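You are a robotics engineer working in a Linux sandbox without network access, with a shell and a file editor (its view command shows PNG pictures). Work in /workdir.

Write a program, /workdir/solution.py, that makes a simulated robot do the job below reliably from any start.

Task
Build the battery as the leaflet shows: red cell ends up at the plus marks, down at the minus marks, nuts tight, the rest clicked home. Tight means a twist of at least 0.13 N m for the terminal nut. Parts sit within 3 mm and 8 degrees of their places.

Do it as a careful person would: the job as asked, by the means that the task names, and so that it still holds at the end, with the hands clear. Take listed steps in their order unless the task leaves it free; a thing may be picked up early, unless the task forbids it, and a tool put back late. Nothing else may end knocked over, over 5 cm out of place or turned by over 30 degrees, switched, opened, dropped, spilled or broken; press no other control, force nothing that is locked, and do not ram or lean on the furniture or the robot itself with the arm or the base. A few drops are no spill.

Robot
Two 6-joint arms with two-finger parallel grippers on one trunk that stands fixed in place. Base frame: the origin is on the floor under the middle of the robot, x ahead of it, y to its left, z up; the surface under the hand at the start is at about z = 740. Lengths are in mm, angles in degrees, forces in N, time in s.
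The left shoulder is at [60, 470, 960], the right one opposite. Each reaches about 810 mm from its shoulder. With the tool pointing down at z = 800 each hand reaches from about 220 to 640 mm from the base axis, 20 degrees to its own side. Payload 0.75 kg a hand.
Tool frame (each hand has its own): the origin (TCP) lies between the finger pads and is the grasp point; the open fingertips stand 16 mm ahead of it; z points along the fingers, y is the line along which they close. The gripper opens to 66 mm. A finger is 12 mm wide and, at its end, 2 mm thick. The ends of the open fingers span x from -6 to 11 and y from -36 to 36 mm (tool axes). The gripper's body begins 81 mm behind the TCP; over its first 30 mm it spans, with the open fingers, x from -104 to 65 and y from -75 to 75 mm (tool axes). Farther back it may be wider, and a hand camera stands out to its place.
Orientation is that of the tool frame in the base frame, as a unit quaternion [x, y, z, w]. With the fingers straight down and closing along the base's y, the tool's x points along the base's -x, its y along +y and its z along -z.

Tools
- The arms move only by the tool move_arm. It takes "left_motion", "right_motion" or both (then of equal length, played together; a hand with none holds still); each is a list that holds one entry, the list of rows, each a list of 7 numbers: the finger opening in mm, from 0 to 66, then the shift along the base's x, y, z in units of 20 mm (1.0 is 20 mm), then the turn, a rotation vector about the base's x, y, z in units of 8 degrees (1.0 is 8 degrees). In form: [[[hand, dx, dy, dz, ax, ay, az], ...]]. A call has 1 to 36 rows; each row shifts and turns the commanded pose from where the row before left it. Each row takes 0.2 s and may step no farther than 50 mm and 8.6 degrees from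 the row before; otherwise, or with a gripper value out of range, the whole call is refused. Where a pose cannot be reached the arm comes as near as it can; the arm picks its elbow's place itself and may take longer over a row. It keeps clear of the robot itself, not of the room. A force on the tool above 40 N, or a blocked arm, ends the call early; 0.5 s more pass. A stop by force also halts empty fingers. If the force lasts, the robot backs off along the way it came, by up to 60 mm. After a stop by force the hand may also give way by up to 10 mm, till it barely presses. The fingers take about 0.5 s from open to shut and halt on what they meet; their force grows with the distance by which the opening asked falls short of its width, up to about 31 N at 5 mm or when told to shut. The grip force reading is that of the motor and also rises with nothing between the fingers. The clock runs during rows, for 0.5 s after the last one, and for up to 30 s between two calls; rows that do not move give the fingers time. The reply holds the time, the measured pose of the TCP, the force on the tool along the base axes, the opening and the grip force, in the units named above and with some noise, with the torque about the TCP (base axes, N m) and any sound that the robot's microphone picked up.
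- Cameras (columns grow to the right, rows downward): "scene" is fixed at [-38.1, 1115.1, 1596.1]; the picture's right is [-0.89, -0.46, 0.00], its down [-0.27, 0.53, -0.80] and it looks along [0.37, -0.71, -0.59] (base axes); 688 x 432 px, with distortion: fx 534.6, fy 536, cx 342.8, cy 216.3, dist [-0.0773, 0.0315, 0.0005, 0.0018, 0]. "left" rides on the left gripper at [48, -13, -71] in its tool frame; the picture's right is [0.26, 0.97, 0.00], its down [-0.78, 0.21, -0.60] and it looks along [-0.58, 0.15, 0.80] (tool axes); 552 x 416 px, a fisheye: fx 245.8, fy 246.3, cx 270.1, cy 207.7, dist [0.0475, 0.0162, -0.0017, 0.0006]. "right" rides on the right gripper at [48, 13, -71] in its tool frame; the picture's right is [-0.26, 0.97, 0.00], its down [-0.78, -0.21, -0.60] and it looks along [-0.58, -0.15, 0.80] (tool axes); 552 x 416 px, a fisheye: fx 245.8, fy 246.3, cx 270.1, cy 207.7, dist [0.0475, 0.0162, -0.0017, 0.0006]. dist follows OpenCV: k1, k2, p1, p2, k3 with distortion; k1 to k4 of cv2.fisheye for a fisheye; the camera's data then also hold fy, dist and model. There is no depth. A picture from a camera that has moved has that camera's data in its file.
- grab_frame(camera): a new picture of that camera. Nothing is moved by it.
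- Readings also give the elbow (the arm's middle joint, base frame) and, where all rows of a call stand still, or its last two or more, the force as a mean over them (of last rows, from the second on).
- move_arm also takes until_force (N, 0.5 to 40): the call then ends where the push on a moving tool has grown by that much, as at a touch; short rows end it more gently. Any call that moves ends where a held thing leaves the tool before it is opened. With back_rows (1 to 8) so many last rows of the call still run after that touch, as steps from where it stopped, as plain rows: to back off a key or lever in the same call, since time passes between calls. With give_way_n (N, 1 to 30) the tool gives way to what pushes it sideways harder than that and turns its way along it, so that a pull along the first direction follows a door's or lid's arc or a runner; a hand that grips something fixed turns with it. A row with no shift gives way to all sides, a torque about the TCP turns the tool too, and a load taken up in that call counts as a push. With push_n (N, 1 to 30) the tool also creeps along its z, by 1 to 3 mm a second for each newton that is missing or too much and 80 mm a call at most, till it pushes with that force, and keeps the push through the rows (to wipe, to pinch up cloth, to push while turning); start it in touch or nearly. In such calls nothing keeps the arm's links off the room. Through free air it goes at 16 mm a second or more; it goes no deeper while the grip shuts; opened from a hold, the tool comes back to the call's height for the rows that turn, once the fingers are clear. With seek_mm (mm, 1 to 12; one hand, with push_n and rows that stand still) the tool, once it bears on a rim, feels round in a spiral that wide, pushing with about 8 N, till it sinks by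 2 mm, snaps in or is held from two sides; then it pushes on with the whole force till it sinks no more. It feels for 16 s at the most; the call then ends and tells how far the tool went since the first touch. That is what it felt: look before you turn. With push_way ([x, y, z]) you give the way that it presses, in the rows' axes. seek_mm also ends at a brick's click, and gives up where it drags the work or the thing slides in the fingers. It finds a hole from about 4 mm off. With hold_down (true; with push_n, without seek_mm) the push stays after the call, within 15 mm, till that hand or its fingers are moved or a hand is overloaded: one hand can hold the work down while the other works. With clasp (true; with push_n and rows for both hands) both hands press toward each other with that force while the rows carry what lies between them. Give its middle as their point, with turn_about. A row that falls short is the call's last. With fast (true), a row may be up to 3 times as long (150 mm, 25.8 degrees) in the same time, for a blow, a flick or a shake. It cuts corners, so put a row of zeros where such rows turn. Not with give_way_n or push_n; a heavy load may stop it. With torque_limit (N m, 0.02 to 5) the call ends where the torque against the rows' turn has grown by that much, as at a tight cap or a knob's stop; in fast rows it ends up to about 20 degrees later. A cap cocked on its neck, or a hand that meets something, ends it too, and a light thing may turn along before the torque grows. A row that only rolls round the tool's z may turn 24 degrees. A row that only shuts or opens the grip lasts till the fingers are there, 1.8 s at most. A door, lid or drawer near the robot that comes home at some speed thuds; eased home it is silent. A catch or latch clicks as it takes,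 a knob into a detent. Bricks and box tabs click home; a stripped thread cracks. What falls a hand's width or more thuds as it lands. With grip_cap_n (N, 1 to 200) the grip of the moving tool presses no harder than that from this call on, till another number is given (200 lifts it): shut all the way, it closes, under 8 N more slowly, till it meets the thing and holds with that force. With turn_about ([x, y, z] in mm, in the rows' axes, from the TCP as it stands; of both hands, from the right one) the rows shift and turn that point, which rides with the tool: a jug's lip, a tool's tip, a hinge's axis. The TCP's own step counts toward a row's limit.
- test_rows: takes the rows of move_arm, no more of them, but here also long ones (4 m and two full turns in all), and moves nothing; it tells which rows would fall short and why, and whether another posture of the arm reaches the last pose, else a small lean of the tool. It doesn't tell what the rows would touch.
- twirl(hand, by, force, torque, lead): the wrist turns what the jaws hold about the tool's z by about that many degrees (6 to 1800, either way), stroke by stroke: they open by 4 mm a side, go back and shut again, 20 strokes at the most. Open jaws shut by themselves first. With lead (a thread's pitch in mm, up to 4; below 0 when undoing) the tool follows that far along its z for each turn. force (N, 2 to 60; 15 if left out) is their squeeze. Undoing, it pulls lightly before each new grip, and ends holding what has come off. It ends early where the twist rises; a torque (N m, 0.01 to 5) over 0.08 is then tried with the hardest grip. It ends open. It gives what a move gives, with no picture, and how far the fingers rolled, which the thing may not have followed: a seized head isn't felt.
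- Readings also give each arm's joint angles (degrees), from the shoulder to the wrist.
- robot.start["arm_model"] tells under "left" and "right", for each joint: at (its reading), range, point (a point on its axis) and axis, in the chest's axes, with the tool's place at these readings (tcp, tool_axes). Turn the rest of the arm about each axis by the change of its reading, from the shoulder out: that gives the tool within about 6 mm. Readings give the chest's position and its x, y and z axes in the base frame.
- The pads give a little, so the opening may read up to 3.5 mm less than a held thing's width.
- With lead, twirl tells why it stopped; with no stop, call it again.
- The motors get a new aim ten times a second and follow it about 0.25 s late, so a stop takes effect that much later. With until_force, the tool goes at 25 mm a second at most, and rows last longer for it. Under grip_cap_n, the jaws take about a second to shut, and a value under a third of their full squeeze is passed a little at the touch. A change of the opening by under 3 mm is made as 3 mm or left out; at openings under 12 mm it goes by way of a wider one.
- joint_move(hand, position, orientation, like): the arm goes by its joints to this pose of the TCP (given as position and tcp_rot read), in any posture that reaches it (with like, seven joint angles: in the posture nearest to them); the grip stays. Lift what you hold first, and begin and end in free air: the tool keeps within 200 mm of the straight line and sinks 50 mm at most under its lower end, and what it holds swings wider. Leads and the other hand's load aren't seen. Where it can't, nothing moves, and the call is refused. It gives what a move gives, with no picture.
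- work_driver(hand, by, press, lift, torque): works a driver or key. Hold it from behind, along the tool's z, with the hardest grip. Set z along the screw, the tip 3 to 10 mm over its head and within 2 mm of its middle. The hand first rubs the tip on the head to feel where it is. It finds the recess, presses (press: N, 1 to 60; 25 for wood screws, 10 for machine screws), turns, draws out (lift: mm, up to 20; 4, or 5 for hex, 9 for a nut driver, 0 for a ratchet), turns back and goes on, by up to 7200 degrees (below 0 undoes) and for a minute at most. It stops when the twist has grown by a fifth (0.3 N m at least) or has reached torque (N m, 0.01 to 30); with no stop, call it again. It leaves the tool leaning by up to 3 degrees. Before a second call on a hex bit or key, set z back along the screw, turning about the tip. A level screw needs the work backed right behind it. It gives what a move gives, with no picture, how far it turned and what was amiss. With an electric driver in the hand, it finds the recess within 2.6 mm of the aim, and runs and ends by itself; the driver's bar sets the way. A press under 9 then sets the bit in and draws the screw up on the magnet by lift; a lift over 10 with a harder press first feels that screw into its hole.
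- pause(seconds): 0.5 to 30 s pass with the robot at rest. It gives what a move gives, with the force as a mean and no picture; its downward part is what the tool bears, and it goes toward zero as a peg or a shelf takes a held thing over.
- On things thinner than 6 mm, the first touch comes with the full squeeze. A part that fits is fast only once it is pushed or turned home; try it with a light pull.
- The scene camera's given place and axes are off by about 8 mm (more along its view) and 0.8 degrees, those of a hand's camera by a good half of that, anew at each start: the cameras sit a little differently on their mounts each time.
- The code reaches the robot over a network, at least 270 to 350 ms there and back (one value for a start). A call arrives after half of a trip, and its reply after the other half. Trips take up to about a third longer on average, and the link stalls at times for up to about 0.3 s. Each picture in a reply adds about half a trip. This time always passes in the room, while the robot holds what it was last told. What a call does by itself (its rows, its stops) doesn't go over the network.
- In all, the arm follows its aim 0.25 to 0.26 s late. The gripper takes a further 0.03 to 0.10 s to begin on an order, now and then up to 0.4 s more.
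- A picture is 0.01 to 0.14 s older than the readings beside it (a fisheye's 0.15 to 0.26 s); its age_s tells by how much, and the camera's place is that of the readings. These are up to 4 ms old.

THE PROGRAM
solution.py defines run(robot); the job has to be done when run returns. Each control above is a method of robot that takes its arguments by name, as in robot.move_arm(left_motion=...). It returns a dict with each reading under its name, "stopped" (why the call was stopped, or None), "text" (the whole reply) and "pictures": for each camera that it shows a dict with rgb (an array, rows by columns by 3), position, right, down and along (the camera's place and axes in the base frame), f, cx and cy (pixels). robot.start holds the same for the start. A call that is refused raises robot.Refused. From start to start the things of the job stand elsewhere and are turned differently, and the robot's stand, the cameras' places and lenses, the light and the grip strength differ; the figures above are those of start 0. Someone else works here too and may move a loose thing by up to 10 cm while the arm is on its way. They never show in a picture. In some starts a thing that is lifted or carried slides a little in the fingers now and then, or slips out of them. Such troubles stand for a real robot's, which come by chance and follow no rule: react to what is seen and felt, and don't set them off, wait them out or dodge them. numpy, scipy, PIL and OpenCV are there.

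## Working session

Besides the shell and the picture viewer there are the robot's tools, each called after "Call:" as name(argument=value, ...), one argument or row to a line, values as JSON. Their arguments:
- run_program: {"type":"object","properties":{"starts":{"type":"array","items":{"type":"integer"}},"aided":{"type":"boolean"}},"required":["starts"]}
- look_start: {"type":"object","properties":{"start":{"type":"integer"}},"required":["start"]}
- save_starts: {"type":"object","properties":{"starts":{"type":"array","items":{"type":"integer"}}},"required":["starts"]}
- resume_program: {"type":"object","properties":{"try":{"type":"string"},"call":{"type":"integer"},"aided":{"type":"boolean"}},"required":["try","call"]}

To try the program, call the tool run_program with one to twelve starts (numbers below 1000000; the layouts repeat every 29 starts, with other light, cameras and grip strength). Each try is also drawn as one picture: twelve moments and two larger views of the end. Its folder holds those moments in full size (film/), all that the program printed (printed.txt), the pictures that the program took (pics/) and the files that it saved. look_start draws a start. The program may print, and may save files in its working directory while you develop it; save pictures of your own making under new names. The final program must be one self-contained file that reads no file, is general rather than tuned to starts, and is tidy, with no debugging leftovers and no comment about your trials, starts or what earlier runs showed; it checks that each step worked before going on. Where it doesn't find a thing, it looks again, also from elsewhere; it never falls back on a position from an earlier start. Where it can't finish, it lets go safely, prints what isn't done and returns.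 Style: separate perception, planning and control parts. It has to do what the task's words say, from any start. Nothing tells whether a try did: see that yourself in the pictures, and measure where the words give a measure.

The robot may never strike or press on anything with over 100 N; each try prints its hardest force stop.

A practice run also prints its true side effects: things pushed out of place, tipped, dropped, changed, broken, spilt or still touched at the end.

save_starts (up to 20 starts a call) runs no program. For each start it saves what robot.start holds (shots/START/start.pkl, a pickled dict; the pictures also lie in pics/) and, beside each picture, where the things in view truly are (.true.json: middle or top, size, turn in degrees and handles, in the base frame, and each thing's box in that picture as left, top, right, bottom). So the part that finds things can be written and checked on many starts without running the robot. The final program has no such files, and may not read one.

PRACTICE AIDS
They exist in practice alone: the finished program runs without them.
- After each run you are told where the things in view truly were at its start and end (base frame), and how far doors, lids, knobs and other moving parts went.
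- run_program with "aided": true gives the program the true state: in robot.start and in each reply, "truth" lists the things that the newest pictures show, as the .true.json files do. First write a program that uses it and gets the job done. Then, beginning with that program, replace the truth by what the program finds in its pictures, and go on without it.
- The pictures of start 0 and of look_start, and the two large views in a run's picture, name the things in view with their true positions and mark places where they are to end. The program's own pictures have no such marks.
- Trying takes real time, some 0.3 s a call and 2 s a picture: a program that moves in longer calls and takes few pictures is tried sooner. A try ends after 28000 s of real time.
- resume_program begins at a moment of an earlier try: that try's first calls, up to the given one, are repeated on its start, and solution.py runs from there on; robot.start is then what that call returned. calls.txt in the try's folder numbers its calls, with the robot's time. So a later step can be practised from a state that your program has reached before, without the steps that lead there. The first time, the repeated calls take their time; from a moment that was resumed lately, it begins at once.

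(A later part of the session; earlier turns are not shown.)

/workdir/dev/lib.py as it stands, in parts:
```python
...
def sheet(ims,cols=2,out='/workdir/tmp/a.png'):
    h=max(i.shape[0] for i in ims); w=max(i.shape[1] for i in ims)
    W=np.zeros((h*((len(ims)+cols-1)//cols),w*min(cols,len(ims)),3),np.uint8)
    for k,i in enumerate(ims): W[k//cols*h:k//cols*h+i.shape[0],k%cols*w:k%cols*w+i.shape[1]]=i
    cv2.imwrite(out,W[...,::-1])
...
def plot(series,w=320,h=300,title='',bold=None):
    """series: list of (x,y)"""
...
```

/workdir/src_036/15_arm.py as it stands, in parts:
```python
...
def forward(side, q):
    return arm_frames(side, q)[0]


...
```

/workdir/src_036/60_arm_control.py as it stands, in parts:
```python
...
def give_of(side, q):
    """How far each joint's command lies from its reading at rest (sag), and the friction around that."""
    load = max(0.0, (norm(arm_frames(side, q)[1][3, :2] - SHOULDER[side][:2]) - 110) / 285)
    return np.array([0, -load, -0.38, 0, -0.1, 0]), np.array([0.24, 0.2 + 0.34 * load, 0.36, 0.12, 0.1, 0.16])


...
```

View /workdir/runs/039_start14/film.png

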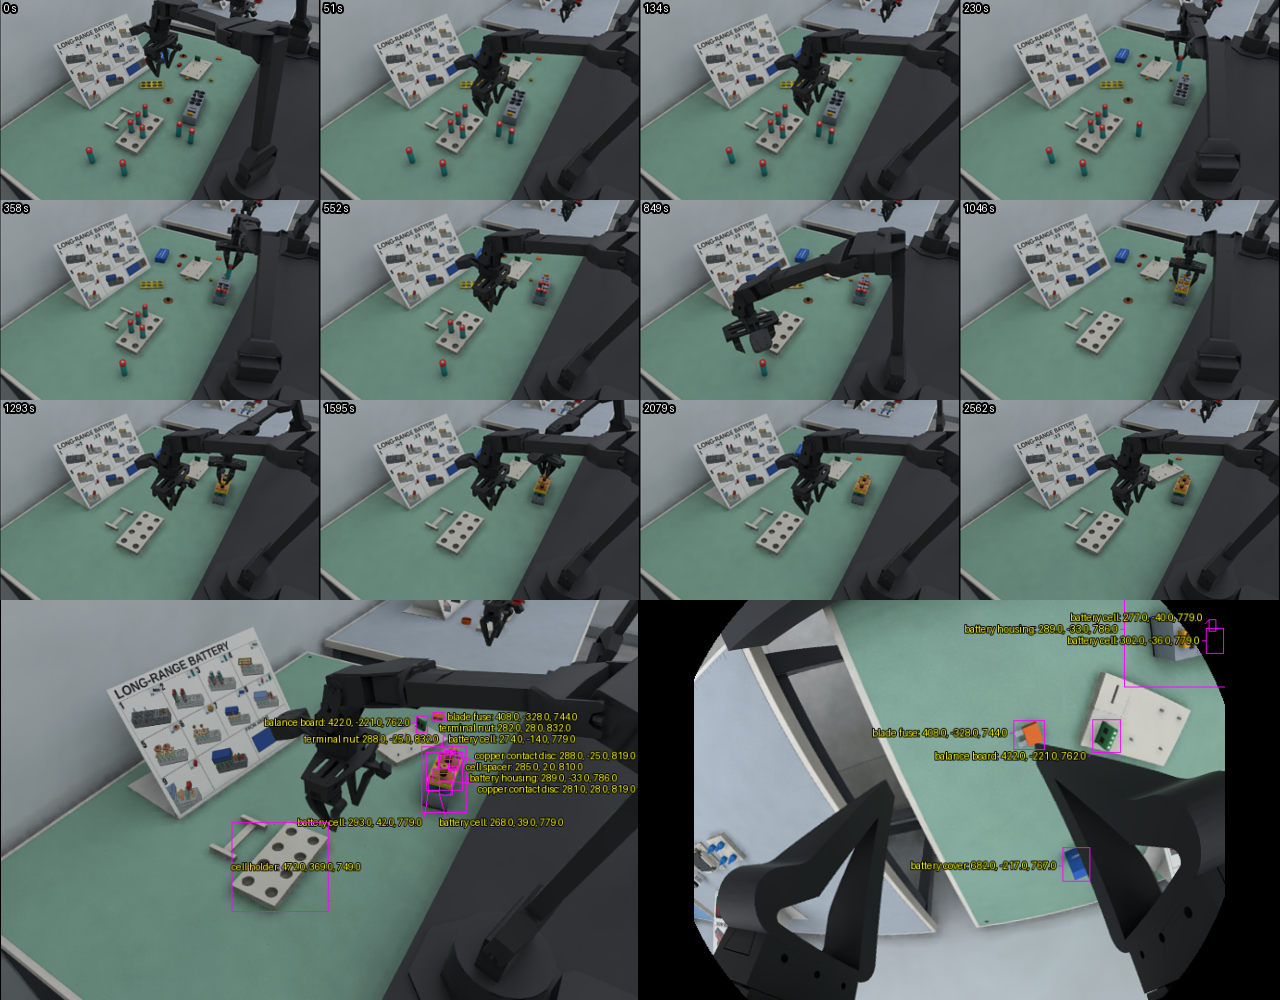

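```bash
cd /workdir; echo 20; sed -n '/^  #60[0-9]/p;/^  #610/p' runs/039_start20/log.txt | cut -c1-220; echo 21; sed -n '/checkpoint.*disc/,/#665/p' runs/039_start21/log.txt | tail -52 | grep -v "lower\|aim hous" | cut -c1-200; echo 19; sed -n '/^  #\(79[0-9]\|80[0-9]\|81[0-9]\|82[01]\|88[0-9]\)/p' runs/039_start19/log.txt | cut -c1-200
```

```text
20
  #600 again nut s172 sup 0.79 33 [484.3 -40.2 749.1] err [12.3 -1.2 -0.9] tilt 91/90 
  #600 pick 13.8 right 33 [0.7 0.2 -0.7]
  #603 hover nut s173 sup 0.88 42 [483.3 -39.0 749.6] err [11.3 -0.0 -0.4] tilt 90/90 
  #608 grip 19.5 19 [-0.6 1.3 -0.5 -0.1 -0.1 0.1]
  #610 held nut s174 sup 0.95 36 [482.6 -39.7 863.1] err [10.6 -0.7 0.1] tilt 90/90 [-0.8 0.2 1.0 -0.0 -0.3 0.0]
  #610 ways inf inf 10.0
  #610 aside inf None
21
  #580 held disc s173 sup 0.98 41 [465.8 -461.1 859.2] err [-2.2 -2.1 0.2] tilt 1/0 [0.1 -0.2 -0.7 0.9 0.2 -0.0]
  #582 held disc s174 sup 0.80 33 [292.2 -20.5 862.7] err [-1.8 -2.5 1.7] tilt 0/1 [0.1 0.0 -0.9 -0.1 0.1 0.0]
  #582 housing right 0.89 177 [0.1 -1.4 1.3 -0.6 -0.1 0.1] H [290.7 -27.4 -81.2] off [0.5 0.3 -0.3 -2.4 0.8 0.1]
  #584 held disc s175 sup 0.95 39 [289.7 -17.7 851.3] err [-1.3 -2.7 2.3] tilt 0/1 [-0.0 -0.0 -0.0 0.0 -0.0 -0.0]
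  #584 place [-2.0 -0.4 30.2]
  #588 held disc s176 sup 0.95 36 [290.9 -19.3 843.0] err [-2.1 -2.3 1.0] tilt 1/0 [-0.1 -0.2 -0.3 -0.3 0.0 -0.0]
  #588 place [-0.5 1.5 22.1]
  #592 held disc s177 sup 0.93 37 [290.0 -18.7 843.4] err [-2.0 -2.7 1.4] tilt 0/0 [0.1 0.0 -0.0 -0.0 0.1 0.0]
  #592 place [-1.0 0.4 22.6]
  #605 housing right 0.91 213 [0.1 -0.5 1.1 -0.4 -0.1 0.1] H [290.7 -27.5 -81.2] off [0.6 0.3 -0.3 -2.4 0.8 0.1]
  #605 seated disc s178 sup 0.96 48 [290.0 -20.3 821.3] err [-2.0 -2.3 2.3] tilt 1/0 [0.3 0.3 0.8 0.9 -0.6 -0.0]
== checkpoint 605 disc t=1174 real 1228
  #607 look nut s179 sup 0.98 43 [405.9 -120.6 744.9] err [-1.1 -1.6 -2.1] tilt 0/0 
  #609 again nut s180 sup 0.91 40 [405.8 -120.1 744.9] err [-1.2 -1.1 -2.1] tilt 1/0 
  #609 pick 1.3 right 33 [-0.0 0.0 -1.0]
  #611 hover nut s181 sup 0.93 41 [405.7 -120.8 746.5] err [-1.3 -1.8 -0.5] tilt 1/0 
  #614 grip 19.6 19 [2.1 -0.5 2.2 0.2 0.5 0.1]
** #615 moved terminal nut [ 407. -120.  861.] 156.0 0
  #616 held nut s182 sup 0.82 47 [405.0 -122.9 865.5] err [-2.0 -2.9 4.5] tilt 177/0 [0.7 0.9 -0.9 2.9 -2.1 -0.0]
  #616 ways inf 8.1 16.0
  #618 held nut s183 sup 0.68 39 [369.9 -2.8 976.3] err [-1.1 -6.8 1.3] tilt 90/90 [-0.1 -0.2 0.3 -1.3 1.0 -0.0]
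  #622 offered nut s184 sup 0.71 22 [369.6 -4.3 978.4] err [-0.4 -7.3 3.4] tilt 90/90 [-1.7 1.3 -1.5 0.0 0.1 0.0]
  #624 offered nut s185 sup 0.74 23 [370.0 -3.5 978.7] err [-0.0 -6.5 3.7] tilt 90/90 [-0.4 -0.2 0.8 -0.0 0.1 -0.0]
  #626 grip 19.7 19 [-1.4 -0.7 0.2 0.1 -0.0 0.2]
  #630 held nut s186 sup 0.83 48 [370.7 1.6 979.6] err [-0.3 -0.4 3.6] tilt 90/90 [0.6 -0.5 -1.6 -0.2 -0.2 0.0]
  #630 ways inf 9.4 16.0
  #632 held nut s187 sup 0.82 47 [366.5 3.1 972.4] err [-1.5 0.1 2.4] tilt 91/90 [-0.1 -0.2 -0.5 0.4 0.8 -0.0]
  #637 offered nut s188 sup 0.92 33 [366.9 -1.0 973.7] err [-1.1 -4.0 2.7] tilt 90/90 [-1.4 -0.3 4.0 0.3 -0.4 -0.0]
  #641 offered nut s189 sup 0.87 33 [366.8 -2.3 974.9] err [-0.2 -5.3 3.9] tilt 90/90 [-1.0 -0.7 1.3 0.0 -0.1 -0.0]
  #645 grip 19.6 19 [1.9 0.7 0.2 -0.0 0.4 -0.0]
  #649 held nut s190 sup 0.81 44 [368.4 -2.9 974.4] err [-0.6 -7.9 2.4] tilt 89/90 [-0.7 -0.6 2.7 -0.3 0.5 -0.0]
  #649 ways inf 8.1 16.0
  #651 held nut s191 sup 0.70 37 [368.4 -0.1 974.6] err [-0.6 -7.1 2.6] tilt 90/89 [-0.2 -0.3 0.5 0.0 0.1 0.0]
  #654 offered nut s192 sup 0.67 24 [371.7 -1.3 977.1] err [2.7 -8.3 2.1] tilt 89/89 [0.5 4.1 -1.2 -0.2 0.2 0.0]
  #656 offered nut s193 sup 0.61 22 [371.6 -3.1 977.7] err [2.6 -10.1 1.7] tilt 90/89 [0.6 0.2 -1.9 -0.1 -0.2 0.0]
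  #659 grip 19.7 19 [-1.8 -0.9 0.6 0.3 -0.2 0.0]
  #663 held nut s194 sup 0.75 41 [368.2 4.7 978.7] err [0.2 -1.3 2.7] tilt 85/89 [-0.4 0.3 -4.5 -15.1 -14.6 0.0]
  #663 ways inf inf 16.0
  #663 aside inf None
Once more: there is no room to put the nut down.
!! #663 Trouble there is no room to put the nut down | complete:217 fit:229 bring:210 set_aside:181
  #664 held nut s195 sup 0.76 41 [368.0 4.9 978.8] err [0.0 -1.1 2.8] tilt 85/89 [-0.1 0.2 -0.2 0.0 -0.1 -0.1]
** #665 moved terminal nut [245. 272. 750.] -3.0 90
19
  #790 twist -134.4 18.8 -5.0 [-2.5 -4.4 15.0] 91.9
  #791 twist -129.7 18.3 14.0 [2.0 3.7 16.7] 91.2
  #792 twist -125.0 18.3 17.0 [2.5 3.7 15.9] 90.9
  #793 twist -120.6 18.5 25.0 [-1.6 -4.0 14.7] 90.4
  #794 twist -116.0 18.6 36.0 [2.1 3.6 16.9] 90.2
  #798 housing right 0.93 265 [0.4 0.3 0.8 0.1 0.4 -0.2] H [323.8 -16.7 -42.0] off [-1.4 -0.0 -0.3 1.7 0.9 1.6]
  #798 seated nut s197 sup 0.95 42 [318.4 -12.0 833.3] err [6.4 -1.0 1.3] tilt 0/0 [-0.2 -0.1 0.5 0.1 -0.1 0.0]
  #800 look cover s198 sup 1.00 107 [603.2 -123.7 756.4] err [5.2 -5.7 1.4] tilt 0/0 yaw -1.1 
  #802 again cover s199 sup 1.00 113 [602.7 -124.0 756.1] err [4.7 -6.0 1.1] tilt 0/0 yaw -1.0 
  #802 pick 7.1 right 66.0 [0.2 0.1 -1.0]
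  #805 hover cover s200 sup 0.97 99 [602.7 -124.7 756.6] err [4.7 -6.7 1.6] tilt 0/0 yaw -1.0 
  #808 grip 58.0 55 [0.6 4.1 3.7 14.5 -0.1 0.1]
  #812 look cover s201 sup 1.00 106 [601.7 -124.7 755.3] err [4.7 -5.7 0.3] tilt 0/0 yaw -1.1 
  #815 again cover s202 sup 1.00 113 [601.2 -125.0 755.8] err [4.2 -6.0 0.8] tilt 0/0 yaw -1.1 
  #815 pick 7.0 right 66.0 [0.2 0.1 -1.0]
  #817 hover cover s203 sup 1.00 102 [600.6 -124.5 756.7] err [3.6 -5.5 1.7] tilt 0/0 yaw -1.0 
  #820 grip 58.0 55 [-0.5 -4.3 3.9 -14.7 -0.1 -0.3]
  #881 again cover s217 sup 0.79 89 [603.5 -123.2 756.1] err [6.5 -6.2 1.1] tilt 1/0 yaw -0.6 
  #881 pick 10.3 right 66.0 [0.2 0.1 -1.0]
  #884 hover cover s218 sup 0.99 95 [601.7 -122.8 757.4] err [4.7 -5.8 2.4] tilt 0/0 yaw -0.8 
  #889 grip 57.7 55 [0.3 -1.9 -1.1 -15.5 0.1 -0.1]
```

```bash
cd /workdir; echo 23; sed -n '/#25[0-9] /p;/#26[0-9] /p;/#49[0-9] /p;/#50[0-3] /p' runs/039_start23/log.txt | cut -c1-200;  echo 12; sed -n '/#8\(0[89]\|[1-6][0-9]\) /p' runs/039_start12/log.txt | grep -v "aim hous" | cut -c1-170 | head -70
```

```text
23
  #253 housing left 0.89 258 [0.5 0.5 0.2 0.4 -0.1 -0.1] H [313.8 -24.1 -59.6] off [-0.4 -0.1 -0.1 1.9 1.3 -1.7]
  #253 seated cell s75 sup 0.97 34 [314.7 -0.1 779.3] err [-2.3 2.9 0.3] tilt 0/0 [-0.0 0.0 0.1 -0.1 0.1 -0.0]
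  #255 look cell s76 sup 0.82 42 [492.5 252.3 778.6] err [-3.5 2.3 -0.4] tilt 1/0 
  #257 again cell s77 sup 0.76 38 [491.9 252.4 779.1] err [-4.1 2.4 0.1] tilt 0/0 
  #257 pick 8.0 left 35 [-0.0 0.0 -1.0]
  #259 hover cell s78 sup 0.80 41 [492.4 252.4 779.5] err [-3.6 2.4 0.5] tilt 1/0 
  #262 grip 20.0 21 [1.5 -0.4 4.6 0.0 0.6 -0.0]
   #263 move_arm 515.9 ['stopped in row 6 (left hand): the held thing left the tool; the commanded pose is now the measured one']
!! #263 Trouble the cell slipped out of the left hand | complete:217 fit:229 bring:198 fetch:188 pick:165 take:196 rise:44 move:34 check_load:30
  #490 again cell s141 sup 0.36 18 [513.8 239.0 780.5] err [8.8 -4.0 -3.5] tilt 3/27 
  #492 look cell s142 sup 0.14 8 [526.3 266.8 774.4] err [21.3 23.8 -9.6] tilt 180/27 
  #494 look cell s143 sup 0.35 17 [511.3 235.2 773.5] err [6.3 -7.8 -10.5] tilt 2/27 
  #497 look cell s144 sup 0.28 15 [500.6 -269.6 774.4] err [192.6 -231.6 -4.6] tilt 179/180 
  #500 look cell s145 sup 0.05 3 [524.4 344.7 775.4] err [19.4 101.7 -8.6] tilt 180/27 
  #503 look cell s146 sup 0.23 13 [525.1 -357.7 765.3] err [217.1 -319.7 -13.7] tilt 0/180 
!! #503 Trouble no cell was found | complete:217 fit:229 bring:198 fetch:192
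12
  #808 housing right 0.89 313 [0.3 -0.9 0.3 0.4 -0.1 -0.0] H [310.8 23.7 49.3] off [0.4 -0.4 0.4 -1.1 -1.3 -2.5]
  #808 seated nut s202 sup 0.95 41 [271.3 -23.5 833.0] err [3.3 -1.5 1.0] tilt 1/0 [0.4 -0.3 0.7 1.0 0.7 0.0]
  #810 look nut s203 sup 0.97 59 [488.5 8.6 747.9] err [3.5 -1.4 0.9] tilt 179/180 
  #812 again nut s204 sup 0.98 61 [487.7 8.5 747.0] err [2.7 -1.5 -0.0] tilt 179/180 
  #812 pick 9.2 right 33 [0.4 0.4 -0.9]
  #815 hover nut s205 sup 0.69 42 [487.2 8.5 750.1] err [2.2 -1.5 3.1] tilt 178/180 
  #818 grip 18.4 19 [-2.4 0.1 0.2 0.0 -0.2 0.2]
** #819 moved terminal nut [483.  10. 857.] 44.0 179
  #820 held nut s206 sup 0.87 39 [484.6 8.3 858.0] err [1.6 -1.7 1.0] tilt 178/179 [-0.7 0.8 1.4 1.1 1.7 0.1]
  #820 ways inf 7.9 16.0
  #823 held nut s207 sup 0.78 35 [368.0 -0.8 974.5] err [2.0 -1.8 1.5] tilt 77/75 [0.0 -0.1 -0.0 -0.2 0.1 0.0]
  #828 offered nut s208 sup 0.87 34 [368.1 1.8 977.5] err [2.1 1.8 3.5] tilt 77/75 [-0.6 2.3 3.2 -0.4 -0.0 -0.0]
  #832 offered nut s209 sup 0.90 35 [367.4 2.1 978.4] err [1.4 2.1 3.4] tilt 76/75 [0.4 1.0 0.4 -0.3 -0.1 -0.0]
  #837 grip 18.4 19 [-1.8 -2.1 -0.7 0.1 -0.0 -0.3]
  #841 held nut s210 sup 0.86 31 [370.2 -1.8 980.4] err [2.2 1.2 2.4] tilt 77/75 [-1.3 -1.2 -1.8 -0.1 0.1 0.0]
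  #843 held nut s211 sup 0.94 32 [306.8 18.9 866.1] err [1.8 -0.1 2.1] tilt 2/1 [-0.8 -0.6 -1.1 0.5 -0.5 0.0]
  #843 housing left 0.90 350 [-0.2 0.5 0.0 -0.1 -0.1 0.4] H [310.5 23.8 49.5] off [1.0 -0.7 0.5 -2.5 -0.6 -0.5]
  #845 held nut s212 sup 0.94 31 [307.5 13.7 852.6] err [1.5 -0.3 2.6] tilt 1/2 [-0.1 -0.2 -0.5 0.2 -0.0 0.0]
  #845 place [-2.3 -4.7 20.2]
  #849 held nut s213 sup 0.97 31 [308.0 14.8 846.2] err [2.0 -0.2 1.2] tilt 1/2 [-0.2 -0.2 -0.5 0.1 -0.2 0.0]
  #849 place [-1.2 -4.3 14.0]
  #853 held nut s214 sup 0.97 32 [308.2 15.1 846.6] err [2.2 -0.9 1.6] tilt 1/2 [-0.0 -0.1 -0.2 -0.1 0.1 0.0]
  #853 place [-0.7 -4.4 14.1]
  #857 lower 7.9 [-1.5 -5.4 10.1] F [0.2 0.6 0.6]
  #858 lower 3.1 [-1.1 -7.1 8.4] F [1.7 -1.6 1.0]
  #859 held nut s215 sup 0.97 32 [310.1 12.9 840.8] err [2.1 -1.1 1.8] tilt 1/2 [-0.1 -0.1 -0.2 -0.1 0.1 0.0]
  #859 place [-1.0 -6.7 8.6]
  #861 held nut s216 sup 0.97 31 [307.1 16.9 846.7] err [2.1 -1.1 0.7] tilt 1/2 [-0.2 -0.2 -0.3 -0.2 0.1 -0.0]
  #861 place [0.0 -2.4 14.5]
  #865 held nut s217 sup 0.97 31 [305.4 14.1 847.4] err [2.4 -0.9 0.4] tilt 1/2 [-0.0 -0.1 -0.1 -0.1 0.0 0.0]
  #865 place [-3.2 -3.1 15.3]
  #869 held nut s218 sup 0.97 31 [306.0 16.4 846.1] err [2.0 -0.6 1.1] tilt 1/2 [-0.0 -0.0 -0.1 0.0 -0.1 0.0]
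  #869 place [-1.0 -2.3 13.9]
```

```bash
cd /workdir/dev; grep -h "left the tool" ../runs/*/log.txt | wc -l; grep -H "slipped out" ../runs/0[23]*/log.txt | grep '!!' | cut -c1-170; python3 - <<'E'
from tr import *
M=pickle.load(open('/workdir/runs/039_start12/moves.pkl','rb'))
for m in M:
    if 820<=m['n']<=858 and m['side']=='left':
        print(m['n'],m['free'],m['done'],'q',m['after'].round(0),'err',(m['after']-m['path'][-1]),'lead',(m['cmd']-m['after']),'bias',m['bias'])
E
grep -n "^   #8[2-6]" ../runs/039_start12/log.txt | cut -c1-250
```

```text
7
../runs/034_start28/log.txt:!! #246 Trouble the cell slipped out of the right hand | complete:213 fit:226 approach:52 travel:53 move:33 check_load:29
../runs/036_start8/log.txt:!! #449 Trouble the spacer slipped out of the left hand | complete:215 fit:228 approach:48 travel:53 move:33 check_load:29
../runs/039_start17/log.txt:!! #114 Trouble the cell slipped out of the left hand | complete:217 fit:229 bring:198 fetch:188 pick:165 take:196 rise:44 move:34 check_load:
../runs/039_start21/log.txt:!! #665 Trouble the nut slipped out of the left hand | survey:69 survey:85 travel:54 move:34 check_load:30
../runs/039_start23/log.txt:!! #263 Trouble the cell slipped out of the left hand | complete:217 fit:229 bring:198 fetch:188 pick:165 take:196 rise:44 move:34 check_load:
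824 True True q [-31.  20. 108. -92.  63.  10.] err [ 0.49 -0.56 -0.73  0.74 -0.85 -1.02] lead [-0.1  -0.89  0.99 -1.09  0.49  1.95] bias [ 0.14 -0.43  1.   -0.97  0.49  1.  ]
825 True True q [-35.  23. 105. -95.  61.  11.] err [ 0.12  0.1  -0.59 -0.08 -0.16 -0.57] lead [-0.22 -1.01  0.85 -1.01  0.44  1.73] bias [ 0.02 -0.43  1.   -0.97  0.49  1.  ]
826 True True q [-35.  23. 105. -95.  61.  11.] err [ 0.03  0.1  -0.63  0.16 -0.11 -0.48] lead [-0.25 -2.12  1.61 -1.01  0.59  1.64] bias [-0.01 -0.53  1.   -0.97  0.59  1.  ]
827 True True q [-35.  23. 105. -95.  61.  10.] err [-0.11  0.13 -0.56  0.14 -0.11 -0.82] lead [-0.14 -2.24  1.54 -1.23  0.7   1.98] bias [-0.01 -0.65  1.   -1.    0.7   1.  ]
829 True True q [-37.  24. 103. -95.  59.   9.] err [-0.16  0.01 -0.83  0.21  0.01 -1.04] lead [-0.09 -1.16  1.09 -1.33  0.49  1.88] bias [-0.01 -0.65  1.   -1.    0.69  1.  ]
830 True True q [-37.  24. 103. -95.  59.  10.] err [-0.17  0.15 -0.71 -0.02 -0.15 -0.57] lead [ 0.4  -1.3   1.69 -1.1   0.64  1.73] bias [ 0.16 -0.65  1.   -1.    0.69  1.  ]
831 True True q [-37.  24. 103. -95.  59.   9.] err [ 0.1   0.11 -0.52  0.26  0.33 -0.89] lead [ 0.31 -2.38  1.5  -1.36  0.36  2.05] bias [ 0.16 -0.76  1.   -1.    0.56  1.  ]
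833 True True q [-37.  24. 103. -95.  58.   9.] err [ 0.25 -0.05 -0.12  0.02 -0.15 -0.58] lead [-0.33 -2.33  1.1  -1.14  0.51  1.74] bias [-0.09 -0.76  1.   -1.    0.56  1.  ]
834 True True q [-38.  24. 103. -95.  58.   9.] err [-0.24 -0.13 -0.18  0.28 -0.19 -0.92] lead [-0.09 -2.19  1.16 -1.4   0.75  2.08] bias [-0.09 -0.76  1.   -1.    0.75  1.  ]
835 True True q [-38.  24. 103. -96.  58.  10.] err [-0.24 -0.16 -0.15 -0.35  0.25 -0.42] lead [ 0.39 -1.1   1.13 -0.77  0.5   1.58] bias [ 0.15 -0.6   1.   -0.89  0.7   1.  ]
836 False True q [-39.  26. 101. -96.  57.   9.] err [ 0.24  0.05 -0.46  0.11  0.27 -0.73] lead [-0.33 -1.17  0.72 -1.12  0.23  1.89] bias [ 0.15 -0.6   1.   -0.89  0.7   1.  ]
842 True True q [-62.  38.  67.   2.  77.  -5.] err [ 0.36  0.26 -1.08 -0.57  1.75  0.61] lead [-0.45 -1.6   1.34 -0.2  -1.05  0.23] bias [-0.21 -0.6   1.   -0.32 -0.85  0.39]
844 True True q [-63.  38.  69.   3.  72.  -6.] err [-0.02  0.13 -1.05 -0.03  0.18  0.2 ] lead [-0.43 -1.46  2.03 -0.16 -1.24  0.03] bias [-0.21 -0.6   1.   -0.28 -1.    0.19]
846 True True q [-63.  38.  70.   3.  70.  -6.] err [-0.05  0.15 -1.18  0.19  0.06  0.13] lead [-0.38 -1.61  2.16 -0.35 -1.26 -0.1 ] bias [-0.21 -0.6   1.   -0.28 -1.    0.06]
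847 True True q [-63.  38.  70.   3.  71.  -6.] err [-0.03  0.23 -0.98 -0.05  0.33 -0.03] lead [ 0.06 -2.92  1.96 -0.35 -1.53 -0.07] bias [-0.18 -0.81  1.   -0.28 -1.    0.06]
848 True True q [-63.  38.  71.   3.  70.  -6.] err [-0.05  0.11 -0.85  0.26  0.1  -0.41] lead [ 0.11 -3.02  1.83 -0.42 -1.3   0.34] bias [-0.13 -0.92  1.   -0.3  -1.    0.18]
850 True True q [-63.  38.  71.   3.  70.  -6.] err [ 0.05 -0.15 -0.57 -0.33 -0.2  -0.23] lead [ 0.06 -2.87  1.55 -0.09 -1.    0.57] bias [-0.13 -0.92  1.   -0.21 -1.    0.41]
851 True True q [-63.  38.  71.   3.  70.  -6.] err [ 0.06 -0.16 -0.53  0.16  0.09  0.28] lead [ 0.   -1.49  1.51 -0.25 -1.09  0.29] bias [-0.13 -0.76  1.   -0.21 -1.    0.41]
852 True True q [-63.  38.  71.   3.  70.  -6.] err [ 0.03 -0.12 -0.5   0.1  -0.3   0.21] lead [-0.4  -1.37  1.48 -0.43 -0.9   0.04] bias [-0.16 -0.64  1.   -0.31 -0.9   0.2 ]
854 True True q [-63.  39.  71.   3.  71.  -6.] err [-0.11  0.4  -0.69  0.11  0.48 -0.23] lead [-0.3  -1.78  1.67 -0.54 -1.38  0.27] bias [-0.16 -0.64  1.   -0.42 -1.    0.2 ]
855 True True q [-63.  38.  71.   3.  71.  -6.] err [-0.09  0.13 -0.69 -0.36  0.17  0.04] lead [ 0.16 -2.87  1.67 -0.18 -1.37  0.32] bias [-0.08 -0.77  1.   -0.3  -1.    0.2 ]
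856 True True q [-63.  38.  71.   3.  70.  -6.] err [ 0.01 -0.12 -0.57 -0.08 -0.09  0.2 ] lead [ 0.15 -2.74  1.55 -0.1  -1.11  0.12] bias [-0.08 -0.77  1.   -0.22 -1.    0.2 ]
857 False True q [-63.  39.  71.   3.  70.  -6.] err [ 0.06  0.29 -0.97 -0.01 -0.19  0.05] lead [ 0.09 -1.79  1.95 -0.09 -1.01 -0.01] bias [-0.08 -0.77  1.   -0.22 -1.    0.2 ]
858 False True q [-63.  39.  71.   3.  69.  -6.] err [ 0.09  0.12 -1.28  0.21  0.01 -0.11] lead [-0.4  -1.62  2.26 -0.3  -1.21  0.15] bias [-0.08 -0.77  1.   -0.22 -1.    0.2 ]
```

```bash
cd /workdir/dev; python3 - <<'E'
from tr import *
import glob
M=pickle.load(open('/workdir/runs/039_start12/moves.pkl','rb'))
L=[m for m in M if m['side']=='left']
k=next(i for i,m in enumerate(L) if np.abs(m['bias']).max()>0.9)
for m in L[k-4:k+4]:
    print(m['n'],m['free'],m['done'],'q',m['after'].round(0),'err',(m['after']-m['path'][-1]),'lead',(m['cmd']-m['after']),'bias',m['bias'])
for f in sorted(glob.glob('/workdir/runs/03[69]*/moves.pkl')):
    M=pickle.load(open(f,'rb'))
    print(f.split('/')[3],[ (s, 'sat %d/%d'%(sum(np.abs(m['bias']).max()>0.95 for m in M if m['side']==s),sum(m['side']==s for m in M)), 'p95 %s'%np.percentile([np.abs(m['bias']) for m in M if m['side']==s],95,axis=0).round(1)) for s in SIDES])
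E
```

```text
95 True True q [-23.  44.  50.   0.  73.   9.] err [-0.06  0.62  0.15  0.08 -0.02  0.22] lead [ 0.16 -2.34 -0.81 -0.17 -0.1   0.09] bias [ 0.31 -0.06 -0.07 -0.21 -0.1   0.25]
97 True True q [-23.  44.  48.   0.  74.   9.] err [-0.03  0.   -0.46  0.02  0.24  0.03] lead [ 0.18 -2.34 -0.34 -0.19 -0.33  0.06] bias [ 0.31 -0.06 -0.07 -0.21 -0.13  0.22]
98 True True q [-68.  32.  70.   1.  63.   4.] err [ 0.35  0.29 -0.36 -0.11 -0.07  0.15] lead [-0.29 -2.4   0.27  0.02 -0.26 -0.09] bias [-0.05 -0.35  0.29 -0.1  -0.13  0.07]
100 True True q [-68.  34.  71.   2.  62.   3.] err [-0.06 -0.13 -0.26  0.08 -0.02 -0.11] lead [-0.22 -0.94  0.53 -0.06 -0.32  0.02] bias [-0.05 -0.22  0.55 -0.1  -0.13  0.07]
102 True True q [-68.  34.  71.   2.  62.   3.] err [-0.02  0.12 -0.43 -0.15  0.25  0.15] lead [-0.2  -2.4   0.96  0.18 -0.59 -0.13] bias [-0.05 -0.34  0.98  0.06 -0.39  0.03]
104 False True q [-68.  34.  73.   2.  59.   3.] err [-0.05 -0.21  0.56 -0.05 -0.38  0.12] lead [-0.15 -0.85  0.4   0.22 -0.2  -0.26] bias [-0.05 -0.34  0.98  0.06 -0.39  0.03]
105 False True q [-68.  35.  75.   2.  57.   3.] err [ 0.02 -0.31  0.93  0.08 -0.33 -0.02] lead [ 0.17 -0.74  0.03  0.09 -0.26 -0.11] bias [-0.05 -0.34  0.98  0.06 -0.39  0.03]
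106 False True q [-68.  36.  76.   2.  55.   3.] err [ 0.07 -0.22  0.83 -0.06 -0.3   0.07] lead [ 0.1  -0.83  0.13 -0.   -0.29  0.11] bias [-0.05 -0.34  0.98  0.06 -0.39  0.03]
036_start0 [('left', 'sat 416/655', 'p95 [0.7 1.  1.  0.4 1.  1. ]'), ('right', 'sat 9/338', 'p95 [0.2 0.4 0.9 0.4 0.9 0.5]')]
036_start1 [('left', 'sat 7/278', 'p95 [0.3 0.6 0.7 0.4 0.4 0.6]'), ('right', 'sat 4/427', 'p95 [0.3 0.7 0.7 0.5 0.7 0.6]')]
036_start10 [('left', 'sat 19/276', 'p95 [0.6 0.8 0.8 0.4 0.8 0.9]'), ('right', 'sat 36/461', 'p95 [0.4 0.6 1.  0.3 0.9 0.7]')]
036_start11 [('left', 'sat 0/13', 'p95 [0.2 0.4 0.4 0.1 0.5 0.2]'), ('right', 'sat 9/21', 'p95 [0.2 0.8 1.  0.2 0.8 0.3]')]
036_start2 [('left', 'sat 58/309', 'p95 [0.3 0.6 1.  0.3 1.  0.5]'), ('right', 'sat 10/214', 'p95 [0.2 0.7 0.9 0.4 0.8 0.5]')]
036_start3 [('left', 'sat 42/251', 'p95 [0.5 0.7 1.  1.  1.  1. ]'), ('right', 'sat 16/577', 'p95 [0.3 0.5 0.8 0.4 0.7 0.4]')]
036_start4 [('left', 'sat 52/233', 'p95 [0.4 1.  1.  0.2 0.7 0.6]'), ('right', 'sat 27/423', 'p95 [0.2 0.9 0.8 0.3 0.5 0.4]')]
036_start5 [('left', 'sat 200/275', 'p95 [0.5 1.  1.  1.  1.  1. ]'), ('right', 'sat 11/460', 'p95 [0.2 0.6 0.7 0.2 0.6 0.6]')]
036_start6 [('left', 'sat 3/82', 'p95 [0.4 0.4 0.9 0.4 0.7 0.6]'), ('right', 'sat 0/54', 'p95 [0.2 0.3 0.4 0.1 0.4 0.3]')]
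036_start7 [('left', 'sat 0/194', 'p95 [0.3 0.7 0.8 0.2 0.4 0.4]'), ('right', 'sat 14/468', 'p95 [0.3 0.6 0.8 0.3 0.8 0.6]')]
036_start8 [('left', 'sat 14/221', 'p95 [0.3 0.6 1.  0.2 0.9 0.6]'), ('right', 'sat 14/371', 'p95 [0.3 0.6 0.8 0.4 0.8 0.6]')]
036_start9 [('left', 'sat 8/86', 'p95 [0.2 0.5 1.  0.2 0.7 0.3]'), ('right', 'sat 0/55', 'p95 [0.2 0.5 0.5 0.1 0.3 0.3]')]
039_start12 [('left', 'sat 522/595', 'p95 [0.6 1.  1.  0.8 1.  1. ]'), ('right', 'sat 69/458', 'p95 [0.3 0.8 1.  0.2 0.7 0.5]')]
039_start13 [('left', 'sat 39/362', 'p95 [0.3 0.8 1.  0.3 0.7 0.5]'), ('right', 'sat 85/377', 'p95 [0.3 1.  1.  0.3 0.7 0.7]')]
039_start14 [('left', 'sat 8/263', 'p95 [0.3 0.5 0.9 0.4 0.9 0.4]'), ('right', 'sat 4/444', 'p95 [0.2 0.5 0.6 0.3 0.6 0.5]')]
039_start15 [('left', 'sat 85/266', 'p95 [0.4 0.9 1.  0.4 1.  0.6]'), ('right', 'sat 6/418', 'p95 [0.2 0.6 0.7 0.4 0.6 0.5]')]
039_start16 [('left', 'sat 16/250', 'p95 [0.3 0.8 0.8 0.3 0.7 0.4]'), ('right', 'sat 36/450', 'p95 [0.2 0.5 1.  0.3 0.9 0.4]')]
039_start17 [('left', 'sat 17/224', 'p95 [0.2 0.7 1.  0.2 0.7 0.4]'), ('right', 'sat 34/509', 'p95 [0.2 0.6 1.  0.4 0.7 0.5]')]
039_start18 [('left', 'sat 43/272', 'p95 [0.5 0.8 1.  0.4 0.8 0.8]'), ('right', 'sat 76/425', 'p95 [0.2 0.8 1.  0.2 0.8 0.3]')]
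039_start19 [('left', 'sat 0/143', 'p95 [0.2 0.6 0.5 0.4 0.5 0.5]'), ('right', 'sat 6/529', 'p95 [0.2 0.6 0.6 0.3 0.6 0.4]')]
039_start20 [('left', 'sat 35/239', 'p95 [0.4 0.7 1.  0.3 0.8 0.5]'), ('right', 'sat 1/233', 'p95 [0.2 0.5 0.6 0.3 0.5 0.4]')]
039_start21 [('left', 'sat 1/297', 'p95 [0.3 0.6 0.8 0.5 0.7 0.6]'), ('right', 'sat 20/518', 'p95 [0.3 0.7 0.9 0.4 0.6 0.5]')]
039_start22 [('left', 'sat 5/197', 'p95 [0.2 0.6 0.6 0.4 0.5 0.4]'), ('right', 'sat 11/458', 'p95 [0.3 0.7 0.9 0.4 0.5 0.4]')]
039_start23 [('left', 'sat 1/237', 'p95 [0.5 0.6 0.5 0.2 0.5 0.6]'), ('right', 'sat 0/244', 'p95 [0.3 0.5 0.7 0.3 0.6 0.3]')]
```

```bash
cd /workdir/dev; cat > t_drift.py <<'E'
from tr import *
import sys
ims=[]
for run,side in (('039_start12','left'),('036_start0','left'),('036_start5','left'),('039_start13','right')):
    M=[m for m in pickle.load(open(f'/workdir/runs/{run}/moves.pkl','rb')) if m['side']==side and m['free'] and m['done']]
    n=np.array([m['n'] for m in M],float); D=[]
    for m in M:
        a=forward(side,m['cmd']-give_of(side,m['after'])[0]); b=forward(side,m['after']); D.append(np.r_[gap(b,a)])
    D=np.array(D); k=np.arange(len(n),dtype=float)
    sm=lambda y:np.array([np.median(y[max(i-2,0):i+3]) for i in range(len(y))])
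    ims+= [plot([(n,sm(D[:,i])) for i in range(3)],600,240,run+side+' xyz'),plot([(n,sm(D[:,i])) for i in range(3,6)],600,240,'rot')]
sheet(ims,2)
E
python3 t_drift.py
```

```text
(no output)
```

View /workdir/tmp/a.png

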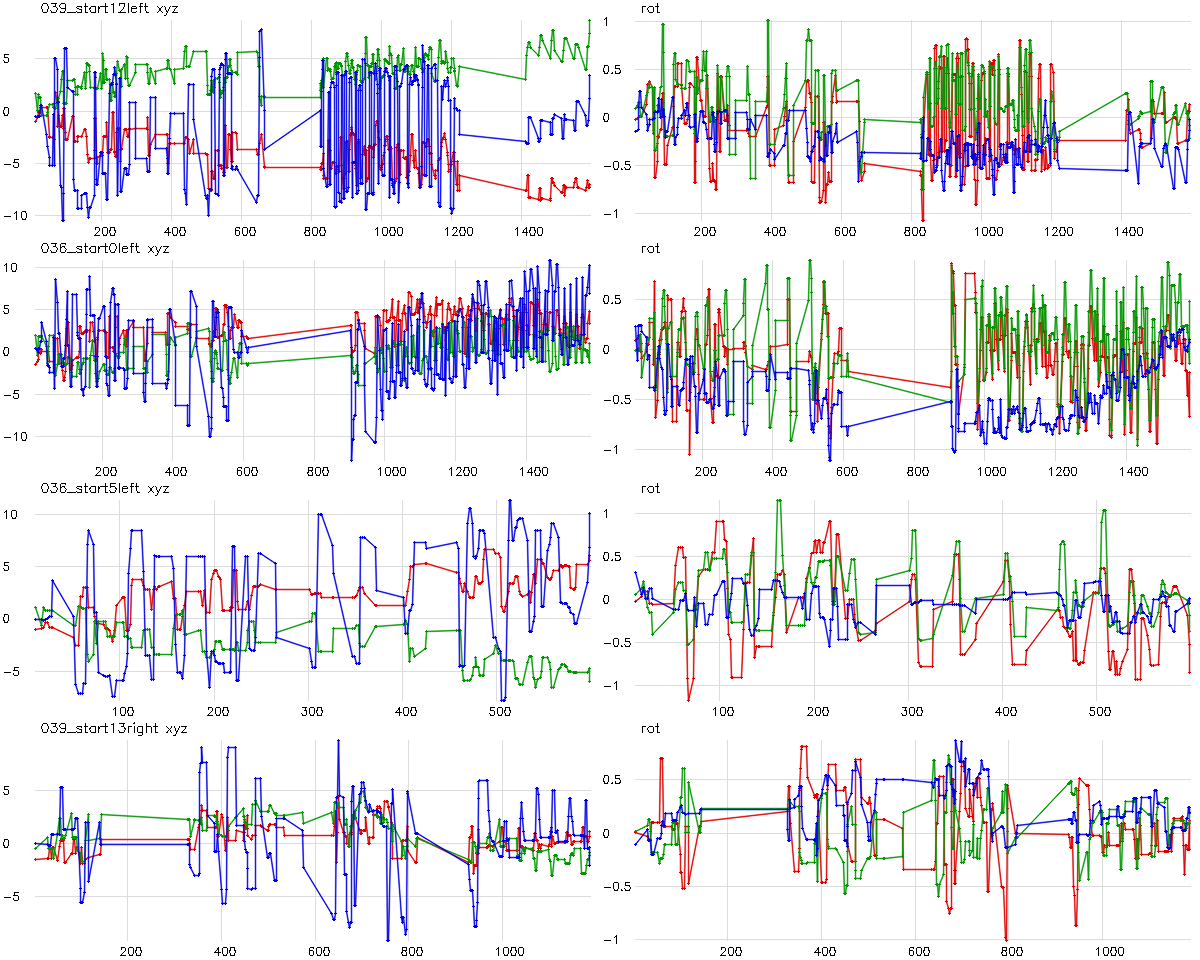

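```bash
cd /workdir; cat > solution.py <<'E'
import numpy as np
from scipy.spatial.transform import Rotation as R
def run(robot):
    def go(rows):
        o=robot.move_arm(left_motion=[[[66]+list(map(float,r)) for r in rows]]); return np.array(o['left_position']),R.from_quat(o['left_tcp_rot'])
    def ref():
        go([[0,0.5,0,0,0,0.5],[0,-0.5,0,0,0,-0.5],[0]*6]); p,r=go([[0]*6]*2); return p,r
    p0,r0=ref()
    for name,step,axis in (('y',0.004,1),('y',-0.004,1),('y',0.0014,1),('y',-0.014,1),('y',0.0004,1),('rz',0.004,5),('rz',-0.014,5)):
        row=[0]*6; row[axis]=step
        for _ in range(6): go([row]*36)
        p,r=ref(); print(name,step,'expected',round(step*216*(20 if axis<3 else 8),2),(p-p0).round(1),(r*r0.inv()).as_rotvec(degrees=True).round(2)); p0,r0=p,r
    rng=np.random.default_rng(0)
    for k in range(6):
        for _ in range(5):
            a=rng.uniform(-1,1,(17,6))*[.6,.6,.3,0,0,0]
            b=np.tile(-a.sum(0)/19,(19,1)); go(np.vstack([a,b]))
        p,r=ref(); print('random',(p-p0).round(1),(r*r0.inv()).as_rotvec(degrees=True).round(2))
E
```

```text
(no output)
```

Call:
run_program(
  starts=[0],
  aided=true,
)

```text
start 0: the program ran to its end; ended at 614 s after 100 calls; force stops 0; side effects: none; picture: runs/040_start0/film.png
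truly, at the start (base frame, mm): battery housing middle [363.0, 224.0, 786.0], turned 1.0 degrees; battery cell middle [334.0, 442.0, 775.0], turned -61.0 degrees; battery cell middle [444.0, 400.0, 779.0], turned -90.0 degrees; battery cell middle [444.0, 350.0, 779.0], turned -90.0 degrees; battery cell middle [340.0, 360.0, 775.0], turned 100.0 degrees; battery cell middle [505.0, 535.0, 775.0], turned 25.0 degrees; battery cell middle [496.0, 400.0, 779.0], turned -90.0 degrees; battery cell middle [496.0, 350.0, 779.0], turned -90.0 degrees; battery cell middle [557.0, 213.0, 775.0], turned -99.0 degrees; cell spacer middle [638.0, 341.0, 759.0], turned 91.0 degrees; copper contact disc middle [399.0, 109.0, 746.0], turned -145.0 degrees; copper contact disc middle [622.0, -243.0, 746.0], turned -76.0 degrees; terminal nut middle [353.0, -29.0, 747.0], turned -117.0 degrees; terminal nut middle [376.0, -106.0, 747.0], turned 106.0 degrees; battery cover middle [583.0, 112.0, 755.0], turned 22.0 degrees; balance board middle [571.0, -166.0, 762.0], turned -106.0 degrees
truly, at the end (base frame, mm): battery housing middle [363.0, 224.0, 786.0], turned 1.0 degrees; battery cell middle [334.0, 442.0, 775.0], turned -61.0 degrees; battery cell middle [444.0, 400.0, 779.0], turned -90.0 degrees; battery cell middle [444.0, 350.0, 779.0], turned -90.0 degrees; battery cell middle [340.0, 360.0, 775.0], turned 100.0 degrees; battery cell middle [505.0, 535.0, 775.0], turned 25.0 degrees; battery cell middle [496.0, 400.0, 779.0], turned -90.0 degrees; battery cell middle [496.0, 350.0, 779.0], turned -90.0 degrees; battery cell middle [557.0, 213.0, 775.0], turned -99.0 degrees; cell spacer middle [638.0, 341.0, 759.0], turned 91.0 degrees; copper contact disc middle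 [399.0, 109.0, 746.0], turned -145.0 degrees; copper contact disc middle [622.0, -243.0, 746.0], turned -76.0 degrees; terminal nut middle [353.0, -29.0, 747.0], turned -117.0 degrees; terminal nut middle [376.0, -106.0, 747.0], turned 106.0 degrees; battery cover middle [583.0, 112.0, 755.0], turned 22.0 degrees; balance board middle [571.0, -166.0, 762.0], turned -106.0 degrees
y 0.004 expected 17.28 [-1.  20.5  0.9] [ 0.11  0.35 -0.23]
y -0.004 expected -17.28 [ -0.7 -20.7   1.6] [ 0.   -0.23  0.11]
y 0.0014 expected 6.05 [ 0.6  0.  -1.5] [-0.12  0.23  0.12]
y -0.014 expected -60.48 [  0.8 -64.2   0.7] [ 0.35 -0.23 -0.  ]
y 0.0004 expected 1.73 [ 0.3 -0.6 -2.6] [ 0.11  0.23 -0.34]
rz 0.004 expected 6.91 [-1.1  0.4  1.2] [-0.05 -0.06  6.65]
rz -0.014 expected -24.19 [ 0.  -1.   0.3] [ -0.45   0.07 -23.79]
random [2.2 1.  1.2] [0.02 0.11 0.  ]
random [3.3 0.7 1.6] [-0.15 -0.21  0.13]
random [5.2 3.8 0.8] [0.02 0.11 0.13]
random [5.5 2.6 1.2] [-0.1   0.13  0.13]
random [7.7 4.1 0. ] [0.13 0.09 0.24]
random [4.2 6.5 1.1] [-0.24 -0.08 -0.11]
```

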